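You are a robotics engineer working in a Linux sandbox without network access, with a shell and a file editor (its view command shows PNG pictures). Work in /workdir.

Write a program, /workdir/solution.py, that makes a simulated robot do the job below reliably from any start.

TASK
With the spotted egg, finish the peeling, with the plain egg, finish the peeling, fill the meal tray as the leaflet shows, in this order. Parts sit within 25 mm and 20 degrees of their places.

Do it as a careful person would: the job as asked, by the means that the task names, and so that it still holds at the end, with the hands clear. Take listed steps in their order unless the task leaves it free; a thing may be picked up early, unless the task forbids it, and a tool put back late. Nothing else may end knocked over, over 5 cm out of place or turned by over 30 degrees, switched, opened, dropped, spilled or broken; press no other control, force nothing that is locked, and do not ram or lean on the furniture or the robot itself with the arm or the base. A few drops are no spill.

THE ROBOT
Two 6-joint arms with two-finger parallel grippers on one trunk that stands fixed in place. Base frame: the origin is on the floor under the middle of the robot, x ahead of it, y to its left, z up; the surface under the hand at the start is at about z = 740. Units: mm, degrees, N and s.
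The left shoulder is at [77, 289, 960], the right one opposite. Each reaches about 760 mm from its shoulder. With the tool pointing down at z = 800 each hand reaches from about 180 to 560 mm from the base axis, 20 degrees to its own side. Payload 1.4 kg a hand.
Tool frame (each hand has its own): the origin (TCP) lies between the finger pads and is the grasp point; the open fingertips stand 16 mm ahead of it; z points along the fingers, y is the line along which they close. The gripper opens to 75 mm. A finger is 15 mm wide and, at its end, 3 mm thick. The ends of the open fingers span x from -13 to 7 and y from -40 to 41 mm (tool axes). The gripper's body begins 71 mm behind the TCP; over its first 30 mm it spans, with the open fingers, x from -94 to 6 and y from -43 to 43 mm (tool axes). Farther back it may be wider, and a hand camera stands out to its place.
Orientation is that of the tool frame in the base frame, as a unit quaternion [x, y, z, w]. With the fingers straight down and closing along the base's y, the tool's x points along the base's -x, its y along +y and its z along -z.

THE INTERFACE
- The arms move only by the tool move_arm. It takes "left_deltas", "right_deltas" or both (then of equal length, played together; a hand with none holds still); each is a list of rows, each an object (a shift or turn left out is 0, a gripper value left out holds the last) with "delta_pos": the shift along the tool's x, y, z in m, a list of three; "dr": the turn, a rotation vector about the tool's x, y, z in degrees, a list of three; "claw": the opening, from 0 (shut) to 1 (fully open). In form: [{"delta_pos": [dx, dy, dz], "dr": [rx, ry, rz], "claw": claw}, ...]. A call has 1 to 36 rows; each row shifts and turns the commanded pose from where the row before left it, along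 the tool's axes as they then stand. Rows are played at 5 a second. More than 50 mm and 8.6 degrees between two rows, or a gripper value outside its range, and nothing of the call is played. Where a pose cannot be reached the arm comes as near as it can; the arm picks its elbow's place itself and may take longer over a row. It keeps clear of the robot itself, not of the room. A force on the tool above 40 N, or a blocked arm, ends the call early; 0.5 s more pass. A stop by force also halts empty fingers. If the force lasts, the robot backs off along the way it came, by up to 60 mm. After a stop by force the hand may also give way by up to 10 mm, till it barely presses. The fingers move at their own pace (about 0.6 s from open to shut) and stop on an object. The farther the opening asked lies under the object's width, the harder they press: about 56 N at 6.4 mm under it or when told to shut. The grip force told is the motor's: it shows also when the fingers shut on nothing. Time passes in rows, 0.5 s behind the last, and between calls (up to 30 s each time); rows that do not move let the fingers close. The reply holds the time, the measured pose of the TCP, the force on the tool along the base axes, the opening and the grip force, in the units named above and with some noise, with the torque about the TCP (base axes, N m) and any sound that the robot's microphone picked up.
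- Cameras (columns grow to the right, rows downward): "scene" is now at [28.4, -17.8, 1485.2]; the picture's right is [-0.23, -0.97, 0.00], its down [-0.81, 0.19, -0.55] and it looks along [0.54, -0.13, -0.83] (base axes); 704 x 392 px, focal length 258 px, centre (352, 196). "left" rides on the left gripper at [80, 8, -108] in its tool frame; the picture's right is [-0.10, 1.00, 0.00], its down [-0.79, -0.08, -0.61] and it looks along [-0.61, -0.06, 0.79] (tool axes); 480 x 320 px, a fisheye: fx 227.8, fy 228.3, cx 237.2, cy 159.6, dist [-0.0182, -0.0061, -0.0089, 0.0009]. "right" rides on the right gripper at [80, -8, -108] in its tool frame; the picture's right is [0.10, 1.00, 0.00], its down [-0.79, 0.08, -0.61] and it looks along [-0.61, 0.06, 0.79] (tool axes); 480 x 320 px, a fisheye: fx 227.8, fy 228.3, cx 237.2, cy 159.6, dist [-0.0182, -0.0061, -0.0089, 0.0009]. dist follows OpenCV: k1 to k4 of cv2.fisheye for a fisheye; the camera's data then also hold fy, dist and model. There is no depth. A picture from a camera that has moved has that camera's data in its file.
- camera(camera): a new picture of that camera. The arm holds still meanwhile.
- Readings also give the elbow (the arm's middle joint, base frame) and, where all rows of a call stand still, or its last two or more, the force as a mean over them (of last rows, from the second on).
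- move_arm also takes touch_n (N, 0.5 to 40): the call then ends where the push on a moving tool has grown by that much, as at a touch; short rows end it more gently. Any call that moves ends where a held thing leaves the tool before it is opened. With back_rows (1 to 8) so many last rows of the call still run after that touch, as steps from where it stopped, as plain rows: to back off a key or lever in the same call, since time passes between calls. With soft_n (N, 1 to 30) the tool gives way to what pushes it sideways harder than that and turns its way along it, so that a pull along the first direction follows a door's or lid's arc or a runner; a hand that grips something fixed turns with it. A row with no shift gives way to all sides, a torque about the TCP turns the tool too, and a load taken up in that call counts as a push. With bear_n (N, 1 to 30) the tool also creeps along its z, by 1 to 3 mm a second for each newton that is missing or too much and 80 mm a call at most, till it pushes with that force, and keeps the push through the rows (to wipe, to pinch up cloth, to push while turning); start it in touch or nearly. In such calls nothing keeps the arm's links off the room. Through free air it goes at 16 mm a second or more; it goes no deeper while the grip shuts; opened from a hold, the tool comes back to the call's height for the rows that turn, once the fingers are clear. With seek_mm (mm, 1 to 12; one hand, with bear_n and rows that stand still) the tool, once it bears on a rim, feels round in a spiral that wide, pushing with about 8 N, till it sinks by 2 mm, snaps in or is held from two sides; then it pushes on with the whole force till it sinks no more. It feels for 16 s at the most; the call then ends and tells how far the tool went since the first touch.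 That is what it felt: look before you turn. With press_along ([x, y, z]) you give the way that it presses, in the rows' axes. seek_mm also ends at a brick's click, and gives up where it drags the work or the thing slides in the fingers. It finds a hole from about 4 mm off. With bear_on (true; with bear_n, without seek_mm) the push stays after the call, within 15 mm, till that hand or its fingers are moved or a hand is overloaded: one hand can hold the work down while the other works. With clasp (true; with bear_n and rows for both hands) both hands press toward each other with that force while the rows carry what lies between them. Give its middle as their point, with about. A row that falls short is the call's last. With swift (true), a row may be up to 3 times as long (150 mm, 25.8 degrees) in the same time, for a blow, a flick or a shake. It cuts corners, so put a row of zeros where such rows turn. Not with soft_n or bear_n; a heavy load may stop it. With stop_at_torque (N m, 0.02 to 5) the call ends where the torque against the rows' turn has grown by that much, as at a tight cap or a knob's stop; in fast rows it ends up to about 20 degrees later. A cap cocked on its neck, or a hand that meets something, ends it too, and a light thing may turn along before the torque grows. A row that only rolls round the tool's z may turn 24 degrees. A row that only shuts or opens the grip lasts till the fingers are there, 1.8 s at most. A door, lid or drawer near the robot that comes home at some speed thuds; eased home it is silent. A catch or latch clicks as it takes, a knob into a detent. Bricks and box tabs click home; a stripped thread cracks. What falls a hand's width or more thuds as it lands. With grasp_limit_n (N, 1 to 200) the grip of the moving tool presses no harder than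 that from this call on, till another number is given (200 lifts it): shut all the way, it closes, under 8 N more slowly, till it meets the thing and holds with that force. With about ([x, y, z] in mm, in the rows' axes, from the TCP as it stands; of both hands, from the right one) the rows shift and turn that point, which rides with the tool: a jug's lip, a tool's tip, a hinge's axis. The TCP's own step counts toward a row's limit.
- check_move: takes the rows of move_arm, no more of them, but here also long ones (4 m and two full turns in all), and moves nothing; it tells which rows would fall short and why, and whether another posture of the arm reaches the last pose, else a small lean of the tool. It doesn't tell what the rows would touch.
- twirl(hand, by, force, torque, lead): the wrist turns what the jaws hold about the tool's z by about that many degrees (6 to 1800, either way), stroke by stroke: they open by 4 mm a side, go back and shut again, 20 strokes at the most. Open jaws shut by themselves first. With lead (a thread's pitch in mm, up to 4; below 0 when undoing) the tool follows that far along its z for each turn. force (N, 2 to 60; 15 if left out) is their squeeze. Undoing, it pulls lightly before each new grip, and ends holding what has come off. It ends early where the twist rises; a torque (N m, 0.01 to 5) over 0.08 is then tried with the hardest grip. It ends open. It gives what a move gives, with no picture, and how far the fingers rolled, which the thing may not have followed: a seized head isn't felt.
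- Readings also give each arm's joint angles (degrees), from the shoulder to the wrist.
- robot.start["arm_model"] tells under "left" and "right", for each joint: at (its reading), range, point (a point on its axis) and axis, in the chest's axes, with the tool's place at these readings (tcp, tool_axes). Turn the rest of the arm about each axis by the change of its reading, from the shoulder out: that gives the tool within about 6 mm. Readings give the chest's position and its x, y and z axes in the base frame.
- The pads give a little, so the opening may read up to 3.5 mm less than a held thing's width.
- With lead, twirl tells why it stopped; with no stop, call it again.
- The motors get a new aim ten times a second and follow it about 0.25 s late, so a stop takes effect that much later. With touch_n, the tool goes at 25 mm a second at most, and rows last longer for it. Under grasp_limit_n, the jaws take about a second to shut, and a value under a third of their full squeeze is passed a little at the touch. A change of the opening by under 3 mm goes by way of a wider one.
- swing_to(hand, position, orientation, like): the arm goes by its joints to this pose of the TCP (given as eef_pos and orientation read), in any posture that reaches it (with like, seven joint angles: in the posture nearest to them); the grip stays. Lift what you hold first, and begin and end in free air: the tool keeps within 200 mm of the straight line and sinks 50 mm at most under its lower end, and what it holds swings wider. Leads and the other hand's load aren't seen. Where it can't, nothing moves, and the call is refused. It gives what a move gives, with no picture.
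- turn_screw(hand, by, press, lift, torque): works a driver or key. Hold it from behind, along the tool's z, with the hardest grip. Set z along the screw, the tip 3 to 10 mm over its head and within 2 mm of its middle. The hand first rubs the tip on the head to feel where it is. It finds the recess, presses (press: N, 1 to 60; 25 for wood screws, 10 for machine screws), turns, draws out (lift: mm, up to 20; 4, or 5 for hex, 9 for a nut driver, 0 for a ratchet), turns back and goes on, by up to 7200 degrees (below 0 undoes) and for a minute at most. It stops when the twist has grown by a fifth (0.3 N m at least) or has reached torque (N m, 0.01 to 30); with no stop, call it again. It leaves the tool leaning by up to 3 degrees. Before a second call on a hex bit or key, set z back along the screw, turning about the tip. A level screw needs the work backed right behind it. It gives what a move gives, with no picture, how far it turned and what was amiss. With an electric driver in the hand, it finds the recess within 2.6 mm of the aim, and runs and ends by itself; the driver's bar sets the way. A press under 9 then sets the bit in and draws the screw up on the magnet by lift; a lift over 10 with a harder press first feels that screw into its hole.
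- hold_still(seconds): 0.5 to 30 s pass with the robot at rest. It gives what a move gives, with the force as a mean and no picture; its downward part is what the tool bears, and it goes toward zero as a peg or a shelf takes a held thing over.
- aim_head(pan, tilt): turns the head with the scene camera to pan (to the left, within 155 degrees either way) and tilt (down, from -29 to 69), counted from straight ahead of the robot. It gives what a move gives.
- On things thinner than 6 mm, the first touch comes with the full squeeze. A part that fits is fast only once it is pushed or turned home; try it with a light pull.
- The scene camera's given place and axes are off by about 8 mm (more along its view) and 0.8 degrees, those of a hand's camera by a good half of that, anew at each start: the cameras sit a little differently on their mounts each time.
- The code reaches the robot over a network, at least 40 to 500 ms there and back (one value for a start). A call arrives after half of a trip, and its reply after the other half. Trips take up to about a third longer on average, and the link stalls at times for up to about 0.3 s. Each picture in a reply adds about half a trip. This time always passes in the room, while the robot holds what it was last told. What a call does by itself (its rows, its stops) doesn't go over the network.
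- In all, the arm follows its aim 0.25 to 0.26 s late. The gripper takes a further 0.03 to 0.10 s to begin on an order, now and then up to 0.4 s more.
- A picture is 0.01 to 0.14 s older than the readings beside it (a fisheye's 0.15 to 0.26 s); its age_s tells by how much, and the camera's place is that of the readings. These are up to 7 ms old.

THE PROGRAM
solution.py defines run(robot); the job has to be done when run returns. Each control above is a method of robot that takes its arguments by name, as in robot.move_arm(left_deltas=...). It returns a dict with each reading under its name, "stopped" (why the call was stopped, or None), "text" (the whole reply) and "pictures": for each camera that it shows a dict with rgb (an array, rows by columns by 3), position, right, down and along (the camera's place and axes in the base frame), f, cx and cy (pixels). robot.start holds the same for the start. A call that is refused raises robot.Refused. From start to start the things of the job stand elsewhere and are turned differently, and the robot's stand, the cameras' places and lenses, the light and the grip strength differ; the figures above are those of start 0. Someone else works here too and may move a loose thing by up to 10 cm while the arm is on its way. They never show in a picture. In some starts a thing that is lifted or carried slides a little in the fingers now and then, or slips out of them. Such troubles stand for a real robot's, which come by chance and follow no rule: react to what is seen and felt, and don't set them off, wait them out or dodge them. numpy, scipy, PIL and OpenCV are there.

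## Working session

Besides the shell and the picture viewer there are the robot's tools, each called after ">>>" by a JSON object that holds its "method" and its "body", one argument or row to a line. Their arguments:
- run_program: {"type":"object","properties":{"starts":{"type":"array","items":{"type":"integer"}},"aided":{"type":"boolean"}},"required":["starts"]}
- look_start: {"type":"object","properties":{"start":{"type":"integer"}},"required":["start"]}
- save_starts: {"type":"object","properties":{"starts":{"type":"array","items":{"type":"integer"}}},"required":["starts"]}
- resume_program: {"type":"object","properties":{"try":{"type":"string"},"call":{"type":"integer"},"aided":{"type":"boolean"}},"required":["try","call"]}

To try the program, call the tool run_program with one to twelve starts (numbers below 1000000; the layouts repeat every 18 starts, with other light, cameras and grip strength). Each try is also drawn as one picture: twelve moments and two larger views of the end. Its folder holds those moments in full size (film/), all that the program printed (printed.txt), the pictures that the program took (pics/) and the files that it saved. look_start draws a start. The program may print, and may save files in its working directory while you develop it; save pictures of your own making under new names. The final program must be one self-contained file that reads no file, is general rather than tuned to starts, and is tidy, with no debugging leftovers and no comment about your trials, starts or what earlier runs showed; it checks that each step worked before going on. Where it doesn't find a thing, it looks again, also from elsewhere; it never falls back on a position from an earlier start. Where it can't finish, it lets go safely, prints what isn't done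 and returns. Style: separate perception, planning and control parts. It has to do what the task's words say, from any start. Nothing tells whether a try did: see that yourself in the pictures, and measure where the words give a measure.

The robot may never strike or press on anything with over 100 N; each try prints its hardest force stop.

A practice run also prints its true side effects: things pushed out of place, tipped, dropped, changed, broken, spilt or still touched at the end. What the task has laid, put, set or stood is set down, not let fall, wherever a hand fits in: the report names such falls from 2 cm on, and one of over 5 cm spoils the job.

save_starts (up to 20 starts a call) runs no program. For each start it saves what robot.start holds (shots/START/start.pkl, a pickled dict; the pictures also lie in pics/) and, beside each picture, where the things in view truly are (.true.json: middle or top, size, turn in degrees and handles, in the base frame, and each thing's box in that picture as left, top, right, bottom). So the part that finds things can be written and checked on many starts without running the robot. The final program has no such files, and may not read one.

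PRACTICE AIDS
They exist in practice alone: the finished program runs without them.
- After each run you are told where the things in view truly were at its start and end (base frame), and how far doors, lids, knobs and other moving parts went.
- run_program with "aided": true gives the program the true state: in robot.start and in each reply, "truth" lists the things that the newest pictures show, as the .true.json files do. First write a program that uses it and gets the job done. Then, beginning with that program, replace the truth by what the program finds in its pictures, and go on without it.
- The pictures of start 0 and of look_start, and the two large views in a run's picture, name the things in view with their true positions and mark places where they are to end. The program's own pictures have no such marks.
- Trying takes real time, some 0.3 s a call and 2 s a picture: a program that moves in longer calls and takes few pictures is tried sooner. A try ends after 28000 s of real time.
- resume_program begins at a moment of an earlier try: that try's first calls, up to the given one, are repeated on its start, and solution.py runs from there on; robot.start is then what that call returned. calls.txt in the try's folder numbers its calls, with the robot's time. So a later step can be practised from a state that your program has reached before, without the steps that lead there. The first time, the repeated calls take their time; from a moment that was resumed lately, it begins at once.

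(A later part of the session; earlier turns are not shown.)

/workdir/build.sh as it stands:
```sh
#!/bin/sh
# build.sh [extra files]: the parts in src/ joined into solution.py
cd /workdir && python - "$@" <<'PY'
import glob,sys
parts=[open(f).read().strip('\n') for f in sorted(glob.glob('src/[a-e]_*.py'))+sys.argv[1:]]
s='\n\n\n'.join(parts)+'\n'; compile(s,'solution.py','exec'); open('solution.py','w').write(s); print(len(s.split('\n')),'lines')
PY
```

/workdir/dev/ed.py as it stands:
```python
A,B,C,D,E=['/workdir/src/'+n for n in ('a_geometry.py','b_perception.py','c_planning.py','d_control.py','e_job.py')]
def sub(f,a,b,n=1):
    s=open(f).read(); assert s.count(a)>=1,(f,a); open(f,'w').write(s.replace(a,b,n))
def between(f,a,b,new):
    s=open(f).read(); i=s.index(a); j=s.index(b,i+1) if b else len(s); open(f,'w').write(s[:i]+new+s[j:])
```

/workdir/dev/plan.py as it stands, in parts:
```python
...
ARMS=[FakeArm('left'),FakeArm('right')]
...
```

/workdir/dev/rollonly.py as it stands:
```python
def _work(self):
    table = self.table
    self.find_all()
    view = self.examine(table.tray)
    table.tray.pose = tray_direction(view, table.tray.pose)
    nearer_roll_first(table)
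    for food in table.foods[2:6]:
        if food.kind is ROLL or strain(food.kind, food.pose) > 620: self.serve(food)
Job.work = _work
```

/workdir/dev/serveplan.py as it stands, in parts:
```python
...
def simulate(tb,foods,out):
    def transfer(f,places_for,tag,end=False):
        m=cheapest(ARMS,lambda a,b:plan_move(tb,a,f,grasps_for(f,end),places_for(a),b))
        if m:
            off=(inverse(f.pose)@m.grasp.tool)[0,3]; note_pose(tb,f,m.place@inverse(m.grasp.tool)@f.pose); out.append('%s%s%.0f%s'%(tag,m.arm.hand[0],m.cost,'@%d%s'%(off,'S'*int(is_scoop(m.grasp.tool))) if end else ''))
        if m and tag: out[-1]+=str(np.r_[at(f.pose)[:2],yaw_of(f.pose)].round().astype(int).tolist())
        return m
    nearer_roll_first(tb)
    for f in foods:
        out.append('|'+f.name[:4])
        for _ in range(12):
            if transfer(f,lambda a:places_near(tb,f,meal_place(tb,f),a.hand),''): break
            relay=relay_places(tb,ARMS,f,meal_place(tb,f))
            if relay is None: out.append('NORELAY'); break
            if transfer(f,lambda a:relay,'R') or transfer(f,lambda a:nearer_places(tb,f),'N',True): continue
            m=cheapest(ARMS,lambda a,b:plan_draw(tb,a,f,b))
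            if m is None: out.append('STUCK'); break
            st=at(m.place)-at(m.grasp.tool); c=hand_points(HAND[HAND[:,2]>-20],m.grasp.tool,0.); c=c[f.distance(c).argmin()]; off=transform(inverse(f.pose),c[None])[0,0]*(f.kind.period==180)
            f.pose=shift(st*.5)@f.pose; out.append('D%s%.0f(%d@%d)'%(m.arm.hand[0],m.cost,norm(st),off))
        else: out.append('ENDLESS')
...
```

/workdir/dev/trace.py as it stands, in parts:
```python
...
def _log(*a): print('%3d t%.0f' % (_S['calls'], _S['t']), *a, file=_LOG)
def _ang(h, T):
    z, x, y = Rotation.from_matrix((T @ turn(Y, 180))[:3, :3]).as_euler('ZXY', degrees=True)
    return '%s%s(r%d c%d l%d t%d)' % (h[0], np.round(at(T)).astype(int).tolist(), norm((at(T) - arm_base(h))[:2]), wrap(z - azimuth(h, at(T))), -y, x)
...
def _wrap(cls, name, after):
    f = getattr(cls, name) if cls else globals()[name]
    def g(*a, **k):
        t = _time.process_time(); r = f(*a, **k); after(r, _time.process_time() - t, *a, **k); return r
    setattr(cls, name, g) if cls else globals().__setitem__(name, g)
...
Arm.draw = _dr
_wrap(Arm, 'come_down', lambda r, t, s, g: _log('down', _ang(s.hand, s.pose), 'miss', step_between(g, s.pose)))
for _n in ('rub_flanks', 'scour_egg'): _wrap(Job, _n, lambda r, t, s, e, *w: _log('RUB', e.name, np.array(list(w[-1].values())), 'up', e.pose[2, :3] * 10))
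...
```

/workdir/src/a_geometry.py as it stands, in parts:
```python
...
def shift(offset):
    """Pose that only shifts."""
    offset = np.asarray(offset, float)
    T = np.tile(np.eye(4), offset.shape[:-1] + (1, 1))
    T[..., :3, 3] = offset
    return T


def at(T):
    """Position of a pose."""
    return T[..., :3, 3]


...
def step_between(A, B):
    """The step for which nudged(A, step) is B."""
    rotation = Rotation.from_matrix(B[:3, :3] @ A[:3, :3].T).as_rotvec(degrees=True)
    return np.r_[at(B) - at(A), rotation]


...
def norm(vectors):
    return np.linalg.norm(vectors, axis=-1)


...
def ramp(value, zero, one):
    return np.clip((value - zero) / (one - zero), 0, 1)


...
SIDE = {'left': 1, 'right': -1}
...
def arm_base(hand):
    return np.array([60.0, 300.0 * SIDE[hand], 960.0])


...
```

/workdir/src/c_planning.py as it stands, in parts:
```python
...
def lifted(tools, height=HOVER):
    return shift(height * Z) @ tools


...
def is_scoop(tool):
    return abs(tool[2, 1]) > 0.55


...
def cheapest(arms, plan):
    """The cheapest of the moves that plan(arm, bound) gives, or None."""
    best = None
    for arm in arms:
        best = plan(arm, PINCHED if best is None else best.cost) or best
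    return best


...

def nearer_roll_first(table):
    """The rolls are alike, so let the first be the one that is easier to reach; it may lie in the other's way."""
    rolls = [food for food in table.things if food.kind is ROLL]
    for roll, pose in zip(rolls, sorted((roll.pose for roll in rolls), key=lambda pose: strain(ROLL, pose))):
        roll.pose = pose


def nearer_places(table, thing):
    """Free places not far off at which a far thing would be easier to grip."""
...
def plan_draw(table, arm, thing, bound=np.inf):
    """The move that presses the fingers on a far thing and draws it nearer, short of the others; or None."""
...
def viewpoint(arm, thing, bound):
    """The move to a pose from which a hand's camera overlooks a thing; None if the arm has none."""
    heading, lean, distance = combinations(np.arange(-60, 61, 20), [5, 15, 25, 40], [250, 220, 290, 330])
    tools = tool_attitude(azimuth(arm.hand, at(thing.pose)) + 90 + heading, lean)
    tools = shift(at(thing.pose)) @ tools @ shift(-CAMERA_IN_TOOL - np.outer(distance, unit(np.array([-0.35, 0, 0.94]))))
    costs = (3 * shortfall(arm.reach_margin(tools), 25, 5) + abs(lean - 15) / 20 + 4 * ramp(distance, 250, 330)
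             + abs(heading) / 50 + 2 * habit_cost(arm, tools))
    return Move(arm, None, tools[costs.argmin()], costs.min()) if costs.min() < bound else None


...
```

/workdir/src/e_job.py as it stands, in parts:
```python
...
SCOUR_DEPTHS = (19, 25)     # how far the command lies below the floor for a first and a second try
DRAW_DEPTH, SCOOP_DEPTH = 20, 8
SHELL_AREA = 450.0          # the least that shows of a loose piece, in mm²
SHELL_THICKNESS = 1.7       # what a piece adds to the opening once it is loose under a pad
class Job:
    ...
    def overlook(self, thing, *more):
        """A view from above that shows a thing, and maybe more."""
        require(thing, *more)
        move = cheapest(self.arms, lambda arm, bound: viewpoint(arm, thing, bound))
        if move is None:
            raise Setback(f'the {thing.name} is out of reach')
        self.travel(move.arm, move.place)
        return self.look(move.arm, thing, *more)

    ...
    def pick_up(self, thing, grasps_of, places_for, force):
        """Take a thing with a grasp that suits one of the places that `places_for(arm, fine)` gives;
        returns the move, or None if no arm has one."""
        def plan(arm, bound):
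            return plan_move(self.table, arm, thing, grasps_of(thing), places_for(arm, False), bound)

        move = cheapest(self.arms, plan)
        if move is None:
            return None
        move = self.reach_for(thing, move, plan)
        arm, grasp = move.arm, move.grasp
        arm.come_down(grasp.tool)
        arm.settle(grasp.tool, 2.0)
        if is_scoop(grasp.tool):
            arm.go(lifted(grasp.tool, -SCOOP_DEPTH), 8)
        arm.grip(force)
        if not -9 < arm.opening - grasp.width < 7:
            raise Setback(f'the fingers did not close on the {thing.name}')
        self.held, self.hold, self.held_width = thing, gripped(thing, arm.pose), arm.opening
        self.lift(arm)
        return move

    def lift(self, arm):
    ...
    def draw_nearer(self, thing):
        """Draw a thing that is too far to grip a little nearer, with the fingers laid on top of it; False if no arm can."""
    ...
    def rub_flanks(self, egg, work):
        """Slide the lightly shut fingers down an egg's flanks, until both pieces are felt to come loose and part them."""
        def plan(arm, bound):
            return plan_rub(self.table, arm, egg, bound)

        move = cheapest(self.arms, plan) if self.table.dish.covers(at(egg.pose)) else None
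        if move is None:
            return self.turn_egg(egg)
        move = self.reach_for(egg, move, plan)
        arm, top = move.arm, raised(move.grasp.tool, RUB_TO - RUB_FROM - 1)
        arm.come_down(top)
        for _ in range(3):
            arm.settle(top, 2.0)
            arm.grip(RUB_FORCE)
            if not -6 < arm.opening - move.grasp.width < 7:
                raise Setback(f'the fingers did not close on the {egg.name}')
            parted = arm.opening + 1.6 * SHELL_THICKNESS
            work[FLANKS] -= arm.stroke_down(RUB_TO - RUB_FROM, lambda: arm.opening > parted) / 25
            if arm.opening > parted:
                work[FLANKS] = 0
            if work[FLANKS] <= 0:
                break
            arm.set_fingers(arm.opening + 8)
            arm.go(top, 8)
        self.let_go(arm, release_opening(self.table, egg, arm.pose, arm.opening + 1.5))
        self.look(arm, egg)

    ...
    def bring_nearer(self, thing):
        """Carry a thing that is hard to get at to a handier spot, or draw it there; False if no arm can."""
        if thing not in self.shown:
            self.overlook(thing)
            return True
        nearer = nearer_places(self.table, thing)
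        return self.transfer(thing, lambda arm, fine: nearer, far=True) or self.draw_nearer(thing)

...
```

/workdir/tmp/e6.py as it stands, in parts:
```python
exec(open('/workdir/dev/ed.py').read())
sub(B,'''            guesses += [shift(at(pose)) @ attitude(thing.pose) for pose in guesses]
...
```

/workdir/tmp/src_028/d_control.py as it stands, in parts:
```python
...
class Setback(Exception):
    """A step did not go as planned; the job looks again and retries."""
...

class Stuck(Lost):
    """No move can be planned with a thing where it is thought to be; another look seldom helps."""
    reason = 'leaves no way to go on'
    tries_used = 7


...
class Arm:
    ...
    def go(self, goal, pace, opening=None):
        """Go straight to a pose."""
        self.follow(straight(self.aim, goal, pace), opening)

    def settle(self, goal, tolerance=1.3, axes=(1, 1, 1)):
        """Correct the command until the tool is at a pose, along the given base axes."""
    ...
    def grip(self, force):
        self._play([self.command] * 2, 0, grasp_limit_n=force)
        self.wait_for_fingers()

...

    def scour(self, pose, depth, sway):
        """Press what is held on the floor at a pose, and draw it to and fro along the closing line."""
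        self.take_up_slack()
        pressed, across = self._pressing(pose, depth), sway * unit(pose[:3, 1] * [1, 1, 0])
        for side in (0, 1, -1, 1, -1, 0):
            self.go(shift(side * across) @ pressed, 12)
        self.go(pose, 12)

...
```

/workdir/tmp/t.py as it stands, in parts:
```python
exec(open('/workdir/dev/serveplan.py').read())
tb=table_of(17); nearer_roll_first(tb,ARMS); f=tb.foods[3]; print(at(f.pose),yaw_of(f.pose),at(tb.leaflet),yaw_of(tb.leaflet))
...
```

```bash
cd /workdir && cp -r src tmp/src_029 && cat > tmp/e1.py <<'EOF'
exec(open('/workdir/dev/ed.py').read())
sub(C,'''def nearer_roll_first(table):''','''def distance_out(thing):
    """How far a thing lies from the nearer arm."""
    return min(norm((at(thing.pose) - arm_base(hand))[:2]) for hand in SIDE)


def nearer_roll_first(table):''')
sub(C,'''[5, 15, 25, 40], [250, 220, 290, 330])''','''[5, 15, 25, 40], [250, 220, 290, 330, 400])''')
sub(C,'''4 * ramp(distance, 250, 330)''','''8 * ramp(distance, 250, 410)''')
sub(D,'''class Stuck(Lost):''','''class Missed(Lost):
    """The closing fingers did not find a thing, and may have pushed it."""
    reason = 'was not between the fingers'


class Stuck(Lost):''')
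sub(D,'''    def scour(self, pose, depth, sway):''','''    def rest_on_floor(self, pose, depth):
        """Lower the hand at a pose until it stays behind a command that lies a depth below it."""
        for _ in range(3):
            height = at(self.pose)[2]
            self.go(lifted(pose, height - at(pose)[2] - depth), 8)
            if at(self.pose)[2] > height - depth / 3:
                return

    def scour(self, pose, depth, sway):''')
sub(E,'''DRAW_DEPTH, SCOOP_DEPTH = 20, 8
''','''DRAW_DEPTH, SCOOP_DEPTH = 20, 20
REMOTE = 705.0              # from this distance on, a thing that escapes the fingers may end out of reach
''')
sub(E,'''        arm.settle(grasp.tool, 2.0)
        if is_scoop(grasp.tool):
            arm.go(lifted(grasp.tool, -SCOOP_DEPTH), 8)
        arm.grip(force)
        if not -9 < arm.opening - grasp.width < 7:
            raise Setback(f'the fingers did not close on the {thing.name}')
''','''        if is_scoop(grasp.tool):
            arm.settle(grasp.tool, 2.0, (1, 1, 0))
            arm.rest_on_floor(grasp.tool, SCOOP_DEPTH)
        else:
            arm.settle(grasp.tool, 2.0)
        arm.grip(force)
        if not -9 < arm.opening - grasp.width < 7:
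            raise Missed(thing)
''')
sub(E,'''                raise Setback(f'the fingers did not close on the {egg.name}')
''','''                raise Missed(egg)
''')
sub(E,'''            raise Setback(f'the {thing.name} is out of reach')
''','''            raise Stuck(thing)
''')
sub(E,'''        nearer = nearer_places(self.table, thing)
        return''','''        distance = distance_out(thing)
        if distance > REMOTE and self.draw_nearer(thing) and distance_out(thing) < distance - 4:
            return True
        nearer = nearer_places(self.table, thing)
        return''')
sub('/workdir/dev/trace.py',"_wrap(Arm, 'come_down',","_wrap(Arm, 'rest_on_floor', lambda r, t, s, g, d: _log('rested', _ang(s.hand, s.pose), 'miss', step_between(g, s.pose), 'aim', at(s.aim) - at(s.pose)))\n_wrap(Arm, 'come_down',")
sub('/workdir/dev/serveplan.py',"            if transfer(f,lambda a:relay,'R') or transfer(","""            if distance_out(f)>705:
                m=cheapest(ARMS,lambda a,b:plan_draw(tb,a,f,b))
                if m: st=at(m.place)-at(m.grasp.tool); f.pose=shift(st*.5)@f.pose; out.append('D%s%.0f(%d)'%(m.arm.hand[0],m.cost,norm(st))); continue
            if transfer(f,lambda a:relay,'R') or transfer(""")
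EOF
python tmp/e1.py && ./build.sh dev/trace.py dev/rollonly.py && (python dev/serveplan.py 8 14 & python dev/serveplan.py 13 17; wait); for s in 24 25; do grep -B12 -A6 -E "SETBACK" runs/029_start$s/trace.txt | cut -c1-240; echo; done
```

```text
2552 lines
13 |spot l5 |plai l6 |firs r6 |seco Dr5(50) Dr6(49) Dr8(50) Nr13@10S[632, -446, 158] r7 |temp r4 |tub Dl4(49@0) Nl13@-4[398, 208, -139] l5 |tang r4 cpu52
8 |spot l4 |plai l4 |firs r5 |seco Dr10(37) Dr8(50) Dr9(49) Dr10(49) Nr12@9S[655, -453, 155] r8 |temp Rr8[295, -200, -57] r6 |tub r7 |tang l8 cpu57
17 |spot l9 |plai l10 |firs r6 |seco Nr14@-8S[630, -327, 42] r7 |temp r4 |tub r5 |tang r4 cpu29
14 |spot l5 |plai l5 |firs r5 |seco Dr7(49) Dr8(50) Dr10(50) Dr10(50) Dr7(50) Dr4(49) r15 |temp r4 |tub r3 |tang r3 cpu60
368 t748 look#51 r[666, -241, 811](r608 c80 l2 t-36) bias [-3.7 -0.7  1.4] by [ 2.9  0.  -0. ] seco(1,-1,-0;-0) tub(-2,1,0;0) cpu0.4
370 t752 down r[689, -243, 776](r631 c80 l3 t-37) miss [-0.   1.2  1.9  0.1 -0.3 -0.2]
375 t760 grip 30 r[694, -244, 773](r636 c81 l3 t-37) opening 36.4 force 29.0
379 t768 look#52 r[593, -389, 813](r540 c36 l2 t-28) bias [-2.9 -0.3  2.2] by [-0.7  0.   0. ] tub(1,-1,0;0) held seco(1,-3,-2;-1) [-0.5  0.7  1.9  0.9  0.6 -0.1] cpu0.3
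385 t779 let go 43.9
387 t781 look#53 r[580, -367, 828](r524 c32 l3 t-29) bias [-0.6 -0.4  2. ] by [ 2.   0.  -0.2] plat(0,-0,0;-1) seco(2,0,-0;0) cpu0.4
387 t781 plan cpu1.7 6.8 r[592, -397, 763](r541 c36 l17 t0) -> r[504, -18, 766](r526 c-16 l17 t0) gap9
390 t787 look#54 r[593, -396, 823](r541 c36 l17 t0) bias [ 0.3 -0.   1.7] by [2.4 0.  0. ] seco(2,-3,-0;-0) tub(2,-1,0;0) cpu0.9
394 t794 look#55 r[593, -400, 790](r541 c37 l16 t0) bias [0.5 0.  1.7] by [ 0.1  0.  -0. ] seco(3,-2,-0;0) tub(3,1,0;0) cpu0.8
395 t798 down r[594, -400, 765](r543 c36 l16 t0) miss [ 0.6 -0.4  2.8  0.2  0.4  0.1]
398 t803 grip 15 r[594, -400, 761](r543 c36 l17 t0) opening 36.7 force 16.1
400 t809    >> ['stopped in row 15 (right hand): the held thing left the tool; the commanded pose is now the measured one']
400 t809 SETBACK the right arm stopped: stopped in row 15 (right hand): the held thing left the tool; the commanded pose is now the measured one
405 t818 let go 10.1
407 t819 look#56 r[575, -161, 870](r533 c4 l16 t0) bias [-2.3 -1.1  1.6] by [-1.4 -0.1 -0. ] plat(1,3,0;-1) seco(1,2,-0;0) temp(2,4,0;-0) cpu0.7
407 t819 plan cpu1.3 6.9 r[594, -225, 767](r539 c9 l17 t0) -> r[504, -18, 766](r526 c-16 l16 t0) gap9
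411 t826 look#57 r[596, -226, 824](r541 c9 l17 t0) bias [-2.3 -0.8  1.6] by [ 0.1  0.1 -0. ] plat(1,1,0;-1) seco(1,1,-0;0) temp(1,3,0;-0) tub(2,5,-4;0) cpu0.4
415 t834 look#58 r[595, -226, 794](r539 c9 l16 t0) bias [-2.6 -0.9  1.7] by [-0.4 -0.1  0. ] plat(1,1,0;-1) seco(1,2,-0;0) temp(2,3,0;-0) tub(3,5,-4;0) cpu0.4
416 t837 down r[596, -226, 771](r540 c9 l17 t0) miss [ 1.3 -0.4  4.2  0.1 -0.7 -0.1]
--
440 t887 down r[543, -201, 769](r492 c82 l35 t0) miss [ 1.9 -1.4  2.7  0.  -0.3 -0.2]
443 t892 grip 15 r[540, -200, 764](r490 c82 l35 t0) opening 43.6 force 17.1
447 t901 look#63 r[610, 20, 809](r636 c-15 l34 t6) bias [-9.  -2.2  1.5] by [-3.1 -0.4  0.3] tray(-2,8,0;-0) held temp(-2,7,1;-2) [-0.5 -0.3 -2.5  1.5  1.7  1.6] cpu0.7
454 t915 let go 59.1
456 t916 look#64 r[620, 34, 830](r651 c-3 l39 t0) bias [-10.3  -2.2   1.4] by [-1.   0.1  0. ] tray(-2,8,0;-0) temp(-0,10,0;-0) cpu0.8
456 t916 SERVED tempeh [ 1.1 -2.8  9.8]
456 t916 plan cpu1.1 6.0 r[592, -308, 773](r532 c75 l41 t0) -> r[544, 121, 773](r641 c-10 l41 t0) gap9
459 t924 look#65 r[594, -311, 835](r533 c75 l40 t0) bias [-0.4  0.4  0.8] by [ 3.6  0.5 -0.3] plat(0,-6,0;-0) tub(-5,-24,-4;0) cpu0.4
462 t929 look#66 r[584, -336, 827](r525 c63 l40 t0) bias [-1.6  0.3  1. ] by [-0.6  0.1  0. ] plat(0,-6,0;-0) tub(-12,-28,-4;0) cpu0.3
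467 t936 look#67 r[574, -339, 806](r515 c64 l40 t0) bias [-1.2  0.4  1. ] by [0.2 0.  0.1] plat(-1,-5,0;0) tub(-12,-24,-4;0) cpu0.4
470 t942 down r[578, -334, 776](r519 c63 l41 t0) miss [ 1.8  0.9  2.6  0.2 -0.2  0.2]
473 t949 grip 15 r[577, -333, 772](r517 c63 l41 t0) opening 0.0 force 0.0
473 t949 SETBACK the fingers did not close on the tub
477 t956 let go 10.0
477 t956 plan cpu1.3 6.0 r[573, -328, 773](r513 c3 l41 t0) -> r[544, 121, 773](r641 c-10 l41 t0) gap9
480 t962 look#68 r[572, -332, 826](r513 c3 l41 t0) bias [-5.3 -0.4  1.9] by [-1.1  0.3 -0.2] plat(-1,-0,0;0) tub(0,1,0;0) cpu0.3
483 t967 look#69 r[587, -301, 836](r527 c0 l41 t0) bias [-4.6 -0.7  1.8] by [ 0.9 -0.2 -0. ] plat(0,1,0;0) tub(0,2,0;0) cpu0.2
489 t976 look#70 r[585, -295, 802](r525 c0 l40 t0) bias [-3.1 -1.4  1.9] by [ 1.4 -0.7  0.1] plat(7,-1,0;-0) tub(5,1,0;0) cpu0.2
491 t980 down r[593, -297, 780](r533 c0 l41 t0) miss [ 1.6 -0.3  4.3 -0.2 -0.4 -0.1]

472 t785 grip 15 l[573, 71, 763](r562 c7 l23 t0) opening 36.8 force 12.7
476 t791 look#69 l[463, -4, 809](r504 c31 l23 t8) bias [-3.8  4.   1.7] by [-5.1  0.4 -0.7] tray(3,-10,0;5) held seco(-1,-6,-2;5) [ 0.3  0.2 -3.7  0.1  2.8 -0.1] cpu1.2
482 t801 let go 42.3
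484 t802 look#70 l[469, -11, 817](r513 c37 l27 t0) bias [-5.1  4.2  1. ] by [ 0.1  0.  -0.2] tray(4,-9,0;5) seco(0,-5,-1;4) firs(4,-7,-1;3) cpu1.6
484 t802 SERVED second roll [-1.1 -3.5 -0.2]
484 t802 plan cpu0.6 3.6 r[536, -354, 767](r478 c101 l-1 t0) -> r[336, -28, 766](r387 c-45 l-1 t0) gap9
488 t817 look#71 r[536, -356, 820](r478 c101 l0 t0) bias [ 2.8 -0.8 -3. ] by [-1.8  0.5 -0.8] plat(-0,-2,0;0) temp(0,-1,0;0) cpu0.3
491 t819 look#72 r[536, -332, 819](r476 c101 l0 t0) bias [ 2.7 -0.5 -3.1] by [ 0.1  0.1 -0.1] plat(-0,-3,0;-0) temp(-0,-2,0;0) cpu0.3
494 t822 look#73 r[536, -333, 799](r477 c102 l-1 t0) bias [ 2.4 -0.6 -3.1] by [-0.3 -0.1 -0.1] plat(0,-3,0;0) temp(0,-2,0;-0) cpu0.3
495 t825 down r[536, -333, 766](r476 c102 l0 t0) miss [ 0.2 -0.3 -0.3  0.   0.1 -0. ]
497 t828 grip 15 r[535, -333, 763](r475 c102 l-1 t0) opening 43.7 force 12.5
498 t830    >> ['stopped in row 7 (right hand): the held thing left the tool; the commanded pose is now the measured one']
498 t830 SETBACK the right arm stopped: stopped in row 7 (right hand): the held thing left the tool; the commanded pose is now the measured one
504 t838 let go 10.0
506 t839 look#74 r[533, -332, 854](r473 c102 l-1 t1) bias [ 2.2 -0.6 -3.1] by [-0.1 -0.1  0. ] plat(-1,-3,0;-0) temp(-1,-2,0;0) tang(-2,-1,0;0) cpu0.3
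506 t839 plan cpu0.7 3.6 r[530, -331, 767](r471 c-75 l-1 t0) -> r[336, -28, 766](r387 c-45 l-1 t0) gap9
509 t849 look#75 r[531, -329, 820](r471 c-75 l-1 t0) bias [-0.6 -1.2 -2.1] by [-1.5  0.1  0.4] plat(2,1,0;-0) temp(1,-0,0;-0) tang(0,2,0;0) cpu0.4
514 t856 look#76 r[531, -329, 795](r472 c-77 l0 t0) bias [-0.2 -1.2 -2. ] by [0.2 0.  0.1] plat(2,0,0;-0) temp(1,-0,0;-0) tang(0,1,0;0) cpu0.3
515 t858 down r[534, -330, 770](r474 c-77 l0 t0) miss [ 1.9 -0.1  3.8 -0.2 -0.4 -0.3]
```

```bash
cd /workdir && python dev/looks.py 029_start24 2 1.4 - 65 66 67 68 && sed -n '/^def fit_outline/,/^def inspect/p' src/b_perception.py
```

```text
def fit_outline(view, kind, guess, spread, reaches, scale=1.0):
    """Move a guessed pose until the kind's outline lies on the picture's edges.
    `spread` holds the likely errors of the guess: three shifts and three turns."""
    sized = guess * [scale, scale, scale, 1]
    step = np.zeros(6)
    firmness = np.diag(1 / np.square(spread, dtype=float))
    for reach in reaches:
        pose = nudged(sized, step)
        points, edges, normals, found, visible = outline_edges(view, kind, pose, reach)
        parts = [(points[found], edges[found], normals[found]), *inner_edges(view, kind, pose, reach)]
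        points, edges, normals = (np.vstack(column) for column in zip(*parts))
        local = transform(inverse(pose), points)
        softness = max(0.6, reach / 4)
        for _ in range(5):
            trials = nudged(sized, step + np.vstack([np.zeros(6), 0.05 * np.eye(6)]))
            misses = dot(view.project(transform(trials, local)) - edges, normals)
            slopes = (misses[1:] - misses[0]) / 0.05
            weighted = slopes * min(0.4, 12 / (len(points) + 1)) / (softness ** 2 + misses[0] ** 2)
            step = step - np.linalg.solve(weighted @ slopes.T + firmness, weighted @ misses[0] + firmness @ step)
    agreeing = np.sum(abs(misses[0, :found.sum()]) < 1 + view.focal[0] / norm(at(guess) - at(view.pose)))
    return Fit(nudged(guess, step), min(1.0, agreeing / max(visible.sum(), 1)), visible.mean())


def seam_strength(view, pose, offsets=np.zeros((1, 3))):
    """How sharply the picture changes across the tray's seams, for each offset from a pose."""
    points, _, normals = seams_in_view(view, pose)
    sides = view.project(points + offsets[:, None]) + np.array([1.2, -1.2])[:, None, None, None] * normals
    steps, seen = abs(np.subtract(*sample(view.log_brightness, sides))), sample(view.seen, sides).min(0)
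    return dot(steps.clip(max=0.2), seen) / (seen.sum(-1) + 10)


def fit_tray(view, guess, spread):
    """Fit of the tray by its outline and its seams. A part of the outline leaves it free
    to slide, so fits also start from the places nearby where the seams show best."""
    offsets = ground_grid(np.zeros(3), 16, 1.6).reshape(-1, 3)
    strength, fits = seam_strength(view, guess, offsets), [fit_outline(view, TRAY, guess, spread, VESSEL_REACHES)]
    for _ in range(3):
        best = offsets[strength.argmax()]
        fits.append(fit_outline(view, TRAY, shift(best) @ guess, spread, (4, 4, 2.5, 2)))
        strength[norm(offsets - best) < 6] = 0
    fit = max(fits, key=lambda fit: seam_strength(view, fit.pose)[0] * (1 + fit.agreeing))
    return Fit(fit.pose, (fit.agreeing + ramp(seam_strength(view, fit.pose)[0], 0.06, 0.15)) / 2,
               (fit.visible + sample(view.seen, seams_in_view(view, fit.pose)[1]).mean()) / 2)


# ---------------------------------------------------------------- searching

def footprint(view, body, grid):
    """Mask of the grid points that a convex body covers in the picture."""
    cell = grid[1, 0, 0] - grid[0, 0, 0]
    shadow = (view.along_to_plane(unit(body - at(view.pose)), grid[0, 0, 2]) - grid[0, 0])[:, 1::-1] / cell
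    mask = np.zeros(grid.shape[:2], np.uint8)
    cv2.fillConvexPoly(mask, cv2.convexHull(np.round(shadow.clip(-999, 999) * 16).astype(np.int32)), 1, shift=4)
    return mask


def correlate(image, template):
    return cv2.filter2D(image.astype(np.float32), -1, template.astype(np.float32), borderType=cv2.BORDER_CONSTANT)


def behind_leaflet(view, leaflet, points):
    """Which points the leaflet, with its printed foods, hides from the camera."""
    face = inverse(leaflet @ turn(Y, LEAFLET_LEAN))
    points, camera = transform(face, points), at(face @ view.pose)
    share = camera[0] / np.minimum(camera[0] - points[..., :1], -1e-6)
    crossing = camera + share * (points - camera)
    return (points[..., 0] > 0) & (abs(crossing[..., 1]) < LEAFLET_WIDTH / 2 + 10) & (crossing[..., 2] < LEAFLET_LENGTH + 10)


def search(view, kind, middle, reach, leaflet=None, most=4):
    """Level poses within `reach` of `middle` whose silhouette has the kind's colour, best first."""
    cell = (5.0 if kind in HOLLOWS else 2.5) * (1 if view.fisheye is not None else 1.3)
    radius = 1.25 * np.hypot(*kind.half[:2]) + 18
    grid = ground_grid(middle, np.add(reach, radius), cell)
    pixels = view.project(grid)
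    seen = sample(view.seen, pixels)
    if leaflet is not None:
        seen *= ~behind_leaflet(view, leaflet, grid)
    colour = sample(view.colour_of(kind), pixels) * seen
    patch = ground_grid(middle, radius, cell)
    yaws = np.arange(0, min(kind.period, 180), {ROLL: 10, TEMPEH: 15, EGG: 30}.get(kind, 6)) if kind.period else [0]
    scores = []
    for yaw in yaws:
        inside = footprint(view, transform(level(middle, yaw), kind.outline), patch)
        ring = cv2.dilate(inside, np.ones((7, 7))) - cv2.dilate(inside, np.ones((3, 3)))
        scores.append(correlate(2 * colour - seen, inside / inside.sum())
                      - 0.7 * correlate(ramp(colour, 0.5, 1), ring / ring.sum()))
    best = np.where((abs(grid - middle)[..., :2] <= reach).all(-1), np.max(scores, 0), -1)
    hits = []
    while len(hits) < most and best.max() > 0.05:
        spot = np.unravel_index(best.argmax(), best.shape)
        pose = level(grid[spot], yaws[np.argmax([score[spot] for score in scores])])
        hits.append((float(best[spot]), pose))
        best[(abs(transform(inverse(pose), grid)) < 1.3 * kind.half).all(-1)] = -1
    return hits


def tray_direction(view, pose):
    """The empty tray's pose or the same turned half round, whichever leaves the floors free of edges."""
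    steepness = np.hypot(*np.gradient(view.log_brightness))
    floors = ground_grid(np.zeros(3), TRAY.half[:2], 4.0).reshape(-1, 3)
    floors = floors[hollow_distance(TRAY, floors + 100 * Z) < -16]

    def roughness(candidate):
        pixels = view.project(transform(candidate, floors))
        return dot(sample(steepness, pixels), sample(view.seen, pixels)) / (sample(view.seen, pixels).sum() + 1)

    return min((pose, pose @ turn(Z, 180)), key=roughness)


def leaflet_points(across, up):
    """Points on the leaflet's face (its own frame) from shares of its half width and its length."""
    lean = np.radians(LEAFLET_LEAN)
    up = np.asarray(up) * LEAFLET_LENGTH
    return np.c_[up * np.sin(lean), np.asarray(across) * LEAFLET_WIDTH / 2, up * np.cos(lean)]


def find_leaflet(view):
    """Pose of the leaflet: a pale board with the blue table before it and beside its foot."""
    face = leaflet_points(*combinations(np.linspace(-0.96, 0.96, 9), [0.03, 0.15, 0.4, 0.9]))
    around = np.vstack([leaflet_points(np.linspace(-1, 1, 16), np.zeros(16)) - 14 * X,
                        leaflet_points(*combinations([-1.05, 1.05], [0.02, 0.06, 0.1, 0.15, 0.2]))])
    blue = cv2.GaussianBlur(ramp(view.blue - view.red, 0.12, 0.3), (0, 0), 1)
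    paper = cv2.GaussianBlur(view.pale * ramp(view.brightness / np.percentile(view.brightness, 97), 0.4, 0.9), (0, 0), 1)
    best, span, count = np.array([780.0, -80.0, 0.0]), np.array([180.0, 450.0, 30.0]), (19, 31, 11)
    for _ in range(3):
        x, y, yaw = combinations(*(np.linspace(b - s, b + s, n) for b, s, n in zip(best, span, count)))
        poses = level(np.c_[x, y, np.full(len(x), TABLE_Z)], yaw)
        score = (sample(paper - blue, view.project(transform(poses, face))).mean(1)
                 + sample(blue, view.project(transform(poses, around))).mean(1))
        best, span, count = np.c_[x, y, yaw][score.argmax()], 3 * span / count, (9, 9, 9)
    return poses[score.argmax()] if score.max() > 0.9 else None


# ---------------------------------------------------------------- eggs and their shell

EGG_POINTS, EGG_NORMALS = on_egg(np.arange(240) * 137.508, np.degrees(np.arccos(np.linspace(-1, 1, 242)[1:-1])))
EGG_BARE = is_bare(EGG_POINTS)
EGG_AREAS = norm(EGG_POINTS / EGG.half ** 2) * EGG.half[1] * 4 / len(EGG_POINTS)


def egg_pixels(view, poses):
    """Pixels of an egg's surface points, and how squarely each faces the camera."""
    points = transform(poses, EGG_POINTS)
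    return view.project(points), dot(transform(attitude(poses), EGG_NORMALS), unit(at(view.pose) - points)).clip(0)


def egg_matches(view, poses, offsets):
    """How well an egg's brown and white match the picture, for each pose and each offset in pixels.
    Brown counts most, since loose shell and steel look like the white."""
    evidence = np.stack([2 * view.orange - 1, 1.4 * view.pale - 1 + 0.3 * view.orange]) * view.seen
    margin = 1 + np.abs(offsets).max()
    evidence = np.pad(evidence, ((0, 0), (2 * margin,) * 2, (2 * margin,) * 2)).astype(np.float32)
    _, height, width = evidence.shape
    pixels, facing = egg_pixels(view, poses)
    pixels = (np.round(pixels).astype(int) + 2 * margin).clip(margin, [width - margin, height - margin])
    cells = (EGG_BARE * height + pixels[..., 1]) * width + pixels[..., 0]
    weights = (facing * EGG_AREAS).astype(np.float32)
    return np.stack([dot(evidence.take(cells + down * width + right), weights) for right, down in offsets], -1)


def fit_egg(view, egg, position, height_doubt):
    """Fit of an egg that lies near a position. The nearer that is to its last pose,
    the more it is held to its last attitude."""
    expected = egg.pose
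    trust = ramp(norm(position - at(expected)), 45, 15)
    yaw, roll = combinations(yaw_of(expected) + np.arange(-180, 180, 15), np.arange(0, 360, 20))
    poses = shift(position) @ turn(Z, yaw) @ turn(X, roll)
    pixel_size = norm(position - at(view.pose)) / view.focal[0]
    offsets = np.round(np.stack(combinations(*[np.arange(-12, 12.1, 3)] * 2), -1) / pixel_size).astype(int)
    matches = egg_matches(view, poses, offsets)

    def likely(poses):
        alike = np.sum(poses[..., :3, :3] * expected[:3, :3], -2)
        return (0.01 + trust * 0.1) * alike[..., 0] + (0.01 + trust * 0.03) * alike[..., 2]

    scores, fits = matches.max(1) + likely(poses), []
    for _ in range(2):
        best = scores.argmax()
        middle = view.on_plane(view.project(position) + offsets[matches[best].argmax()], position[2])
        frame = level(middle, yaw[best])
        fit = fit_outline(view.moved(inverse(frame)), EGG, turn(X, roll[best]), (5, 5, height_doubt, 12, 5, 12), (5, 3, 2), egg.scale)
        fits.append(replace(fit, pose=frame @ fit.pose))
        scores[(abs(wrap(yaw - yaw[best])) < 25) & (abs(wrap(roll - roll[best])) < 45)] = -9
    return max(fits, key=lambda fit: egg_match(view, fit.pose) + 0.2 * fit.agreeing + likely(fit.pose))


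def egg_match(view, pose):
    return egg_matches(view, pose, [(0, 0)])[0]


def spottiness(view, pose):
    """Share of an egg's brown that is dark spots; NaN if too little of it shows."""
    size = int(4.5 * view.focal[0] / norm(at(pose) - at(view.pose))) * 2 + 1
    disc = cv2.getStructuringElement(cv2.MORPH_ELLIPSE, (size, size))
    dips = np.minimum(np.log(cv2.medianBlur(view.rgb[..., 0].copy(), size + 4) + 6.0) - view.log_red,
                      cv2.morphologyEx(view.log_red, cv2.MORPH_BLACKHAT, disc))
    pixels, facing = egg_pixels(view, pose @ turn(X, np.arange(-6, 7, 3)))
    brown = (facing * sample(view.seen, pixels) > 0.6) & ~EGG_BARE & (sample(view.orange, pixels) > 0.5)
    return np.mean(sample(dips, pixels)[brown] > 0.2) if brown.sum() > 60 else np.nan


def note_litter(view, table):
    """Update the map of loose shell wherever the picture shows the dish's floor."""
    view = copy(view)
    for egg in table.eggs:
        view.hide(transform(egg.pose, 1.12 * EGG.outline))
    points = transform(table.dish.pose, DISH_FLOOR)
    pixels = view.project(points)
    at_rim = view.along_to_plane(unit(points - at(view.pose)), TABLE_Z + DISH.size[2])
    visible = (sample(view.seen, pixels) > 0.99) & (hollow_distance(DISH, transform(inverse(table.dish.pose), at_rim)) < -5)
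    shell = (visible * (sample(view.red > -0.25, pixels) > 0.9)).astype(np.uint8)
    table.litter = np.where(visible, cv2.morphologyEx(shell, cv2.MORPH_OPEN, np.ones((3, 3))), table.litter)


def litter_at(table, points, radius):
    """Area (mm²) of the loose shell within a radius of each point, seen from above."""
    disc = norm(ground_grid(np.zeros(3), radius, FLOOR_CELL)) <= radius
    cells = (transform(inverse(table.dish.pose), points) - DISH_FLOOR[0, 0]) / FLOOR_CELL
    return sample(correlate(table.litter, disc), cells[..., 1::-1]) * FLOOR_CELL ** 2


# ---------------------------------------------------------------- the hand in its own camera

# Corners of an open finger's silhouette near its tip (tool frame): apex, inner edge, outer edge.
FINGER_EDGES = np.array([[10.7, 36.25, 20.0], [-11.0, 37.0, 4.0], [5.0, 46.9, -11.1]])


def mount_error(view, tool):
    """The step (base axes) from the camera's given pose to its true one, judged by where the
    open fingers appear; None if they can't be made out."""
    share = np.linspace(0.33, 1, 12)[:, None]
    lines = [(apex + share * (end - apex), np.tile(unit(end - apex), (12, 1)), apex + share * (other - apex))
             for apex, inner, outer in (transform(tool, FINGER_EDGES * [1, side, 1]) for side in (1, -1))
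             for end, other in ((inner, outer), (outer, inner))]
    points, directions, inside = (np.vstack(column) for column in zip(*lines))
    normals = image_normals(view, points, directions, inside)[1]
    darkness = -np.log(view.brightness + 10)
    shifts = np.stack(combinations(*[np.arange(-15, 15.1, 1.5)] * 2, np.arange(-24, 24.1, 4)), -1)
    shifts = shifts @ view.pose[:3, :3].T
    pixels = view.project(points - shifts[:, None])
    contrast = sample(darkness, pixels - 1.5 * normals) - sample(darkness, pixels + 2 * normals)
    step = np.r_[shifts[contrast.clip(-0.3, 0.3).sum(1).argmax()], 0, 0, 0]

    def finger_pixels(trial):
        return view.project(transform(view.pose @ inverse(nudged(view.pose, trial)), points))

    for reach in (2.5, 1.5):
        edges, found = find_steps(-view.brightness, np.ones_like(darkness), finger_pixels(step), normals, reach, 4)
        fit = least_squares(lambda trial: np.r_[dot(finger_pixels(trial) - edges, normals)[found], trial[3:] / 0.4],
                            step, loss='cauchy', f_scale=0.5)
        step = fit.x
    return step if np.sum(abs(fit.fun[:-3]) < 0.6) > 0.7 * len(points) else None


def hide_hand(view, tool, opening):
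    """Mark what the hand's own fingers and body cover."""
    finger = np.array([[8, -0.8, 17], [8, 3, 17], [-8, -0.5, 12], [-70, 0, -36], [8, 0, -60], [8, 30, -52],
                       [8, 33, -62]]) + opening / 2 * Y
    for side in (1, -1):
        view.hide(transform(tool, finger * [1, side, 1]))
    view.hide(transform(tool, np.stack(combinations([-94, 9], [-46, 46], [-110, -57]), -1)))


# ---------------------------------------------------------------- keeping track of the table

def share_in_view(view, thing):
    return sample(view.seen, view.project(silhouette(view, transform(thing.pose, thing.kind.outline))[0])).mean()


def shows_well(thing, tool):
    """Whether a hand's camera would show a thing from a pose; the tub's label pales at a flat angle."""
    return thing.kind is not TUB or unit(transform(tool, CAMERA_IN_TOOL[None])[0] - at(thing.pose))[2] > 0.45


def is_plausible(view, kind, fit, trust=0.0):
    """Whether a fit has the kind's outline and colour. With `trust`, from 0 to 1, less of the outline will do."""
    middle = kind.outline.mean(0)
    shrunk = transform(fit.pose, middle + (kind.outline - middle) * (0.93 if kind in HOLLOWS else 0.6))
    pixels = view.project(silhouette(view, shrunk)[0])
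    seen = sample(view.seen, pixels)
    coloured = dot(sample(view.colour_of(kind), pixels), seen) > 0.5 * seen.sum()
    return (coloured and fit.visible > 0.3 and fit.agreeing > (0.5 if kind is EGG else 0.62) - 0.19 * trust
            and (kind is not EGG or egg_match(view, fit.pose) > 0.08))


def turned_like(pose, kind, earlier):
    """Of a level pose and the same turned half round, the one nearer to an earlier pose."""
    flip = earlier is not None and kind.period > 0 and dot(pose[:3, 0], earlier[:3, 0]) < 0
    return pose @ turn(Z, 180) if flip else pose


def fit_close_up(view, table, thing, guess, doubt):
    """Fit of a thing in a hand's picture, from a guess; `doubt` is that of the view's height and tilt."""
    kind = thing.kind
    if kind is EGG:
        return fit_egg(view, thing, table.at_rest(kind, at(guess)), doubt[0] + 1)
    guess = level(table.at_rest(kind, at(guess)), yaw_of(turned_like(guess, kind, thing.pose)))
    tilt = doubt[1] if kind in HOLLOWS else 0.1
    spread = (15, 15, doubt[0], tilt, tilt, 8 if kind.period else 0.1)
    if kind is TRAY:
        return fit_tray(view, guess, spread)
    return fit_outline(view, kind, guess, spread, VESSEL_REACHES if kind in HOLLOWS else FOOD_REACHES)


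def find_close_up(view, table, thing, doubt, reach):
    """Fit of a thing where it last was or, failing that, within reach of there; None if there is none."""
    def acceptable(fit):
        taken = any(other is not thing and other.pose is not None and thing.kind not in HOLLOWS
                    and other.distance(at(fit.pose)[None])[0] < 0 for other in table.foods)
        trust = ramp(norm(at(fit.pose) - at(thing.pose)), 25, 12) * (thing.kind not in HOLLOWS)
        return is_plausible(view, thing.kind, fit, trust) and not taken

    def quality(fit):
        turned = abs(wrap(yaw_of(fit.pose) - yaw_of(thing.pose), thing.kind.period or 1))
        strayed = norm(at(fit.pose) - at(thing.pose))
        return fit.agreeing + 0.5 * fit.visible - 0.15 * ramp(turned, 15, 80) - 0.15 * ramp(strayed, 15, 100)

    fits = list(filter(acceptable, [fit_close_up(view, table, thing, thing.pose, doubt)]))
    if reach and not (fits and fits[0].agreeing > (0.7 if thing.kind is EGG else 0.8)):
        hits = search(view, thing.kind, at(thing.pose), reach, table.leaflet, 1 if thing.kind in HOLLOWS else 3)
        guesses = [pose for _, pose in hits]
        if thing.kind in HOLLOWS:
            guesses += [thing.pose] + [shift(at(pose)) @ attitude(thing.pose) for pose in guesses]
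            doubt = np.multiply(doubt, 2)
        fits += filter(acceptable, (fit_close_up(view, table, thing, pose, doubt) for pose in guesses))
    return max(fits, key=quality, default=None)


def levelling_step(table, thing, pose, tool):
    """The rise and the tilt of the tool that would show a thing, seen at `pose`, level and at rest."""
    position = table.at_rest(thing.kind, at(pose))
    level_pose = level(position, yaw_of(pose)) if thing.kind in HOLLOWS else shift(position) @ attitude(pose)
    return step_between(tool, level_pose @ inverse(pose) @ tool) * [0, 0, 1, 1, 1, 0]


def note_pose(table, thing, pose):
    """Note where a thing has been seen to rest; what lies in a vessel goes along with it."""
    before, inside, position = thing.pose, table.contents(thing), table.at_rest(thing.kind, at(pose))
    thing.pose = shift(position) @ attitude(pose) if thing.kind is EGG else level(position, yaw_of(pose))
    for food in inside:
        food.pose = thing.pose @ inverse(before) @ food.pose


def steadied(view, egg, fit):
    """The pose of an egg's fit; if the egg lies as before, with its attitude averaged over the views of it."""
    unmoved = norm(at(fit.pose) - at(egg.pose)) < 14 and angle_between(fit.pose, egg.pose) < 35
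    weight = (fit.visible * unit(at(view.pose) - at(fit.pose))[2]) ** 2
    egg.certainty = weight + unmoved * min(egg.certainty, 1.0)
    return nudged(fit.pose, (1 - weight / egg.certainty) * step_between(attitude(fit.pose), attitude(egg.pose)))


def push_back_leaflet(table, food):
    """Correct the leaflet's rough pose where a food, seen from close up, would lie under its edge."""
    if table.leaflet is not None:
        local = transform(inverse(table.leaflet) @ food.pose, food.kind.outline)
        table.leaflet = table.leaflet @ shift(np.max(local[abs(local[:, 1]) < LEAFLET_WIDTH / 2 - 30, 0] + 8, initial=0).clip(max=25) * X)


def fit_held(view, thing, tool):
    """Pose of a thing between the fingers, where it may have slid or swung; None if it can't be made out."""
    view = view.moved(inverse(tool))
    swing = 12 if thing.kind.period else 3
    fit = fit_outline(view, thing.kind, inverse(tool) @ thing.pose, (1.0, 0.7, 4, 3, swing, 4), FOOD_REACHES, thing.scale)
    return tool @ fit.pose if is_plausible(view, thing.kind, fit) else None


def hide_food(view, food):
    size = 2 * food.kind.half
    body = food.kind.outline if food.kind is not TUB else np.vstack(
        [rounded_rectangle(*size[:2], food.kind.corner, z) for z in (-size[2] / 2, size[2] / 2)])
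    view.hide(transform(food.pose, body))


def gap_to(thing, position):
    """How far a position lies beside a thing, seen from above."""
    local = transform(inverse(levelled(thing.pose)), position[None])[0] * [1, 1, 0]
    return prism_distance(local, (*thing.kind.half[:2], 500), thing.kind.corner)


def hide_near_rim(view, tray, food):
    """Mark what the tray's rim covers on the camera's side of a food that lies in it."""
    columns, rows = np.meshgrid(*(np.arange(0, n, 2) for n in view.seen.shape[::-1]))
    rim = view.on_plane(np.stack([columns, rows], -1), TABLE_Z + TRAY.size[2])
    before = dot(rim - at(food.pose), unit((at(view.pose) - at(food.pose)) * [1, 1, 0])) > 12
    steel = before & (norm(rim - at(food.pose)) < 100)
    steel[steel] = hollow_distance(TRAY, transform(inverse(tray.pose), rim[steel])) > -1
    view.seen = view.seen & (cv2.resize(steel.astype(np.uint8), view.seen.shape[::-1]) == 0)


def without_neighbours(view, table, thing):
    """The view with what stands round a thing marked as hidden: the other foods, and the tray's rim."""
    view = copy(view)
    if thing in table.contents(table.tray):
        hide_near_rim(view, table.tray, thing)
    for other in table.foods:
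        if other is not thing and other.pose is not None and norm(at(other.pose) - at(thing.pose)) < 2 * SEARCH_REACH:
            hide_food(view, other)
    return view


def is_telling(thing, fit, tool):
    """Whether a fit that wasn't asked for is better than what is known: a vessel's must be
    sure, and a distant food's only tells that it has moved."""
    if thing.kind in HOLLOWS:
        return fit.agreeing > 0.78 and fit.visible > 0.35
    return gap_to(thing, at(tool)) < 80 or norm(at(fit.pose) - at(thing.pose)) > 18


def inspect(view, table, tool, doubt, wanted=(), held=None):
```

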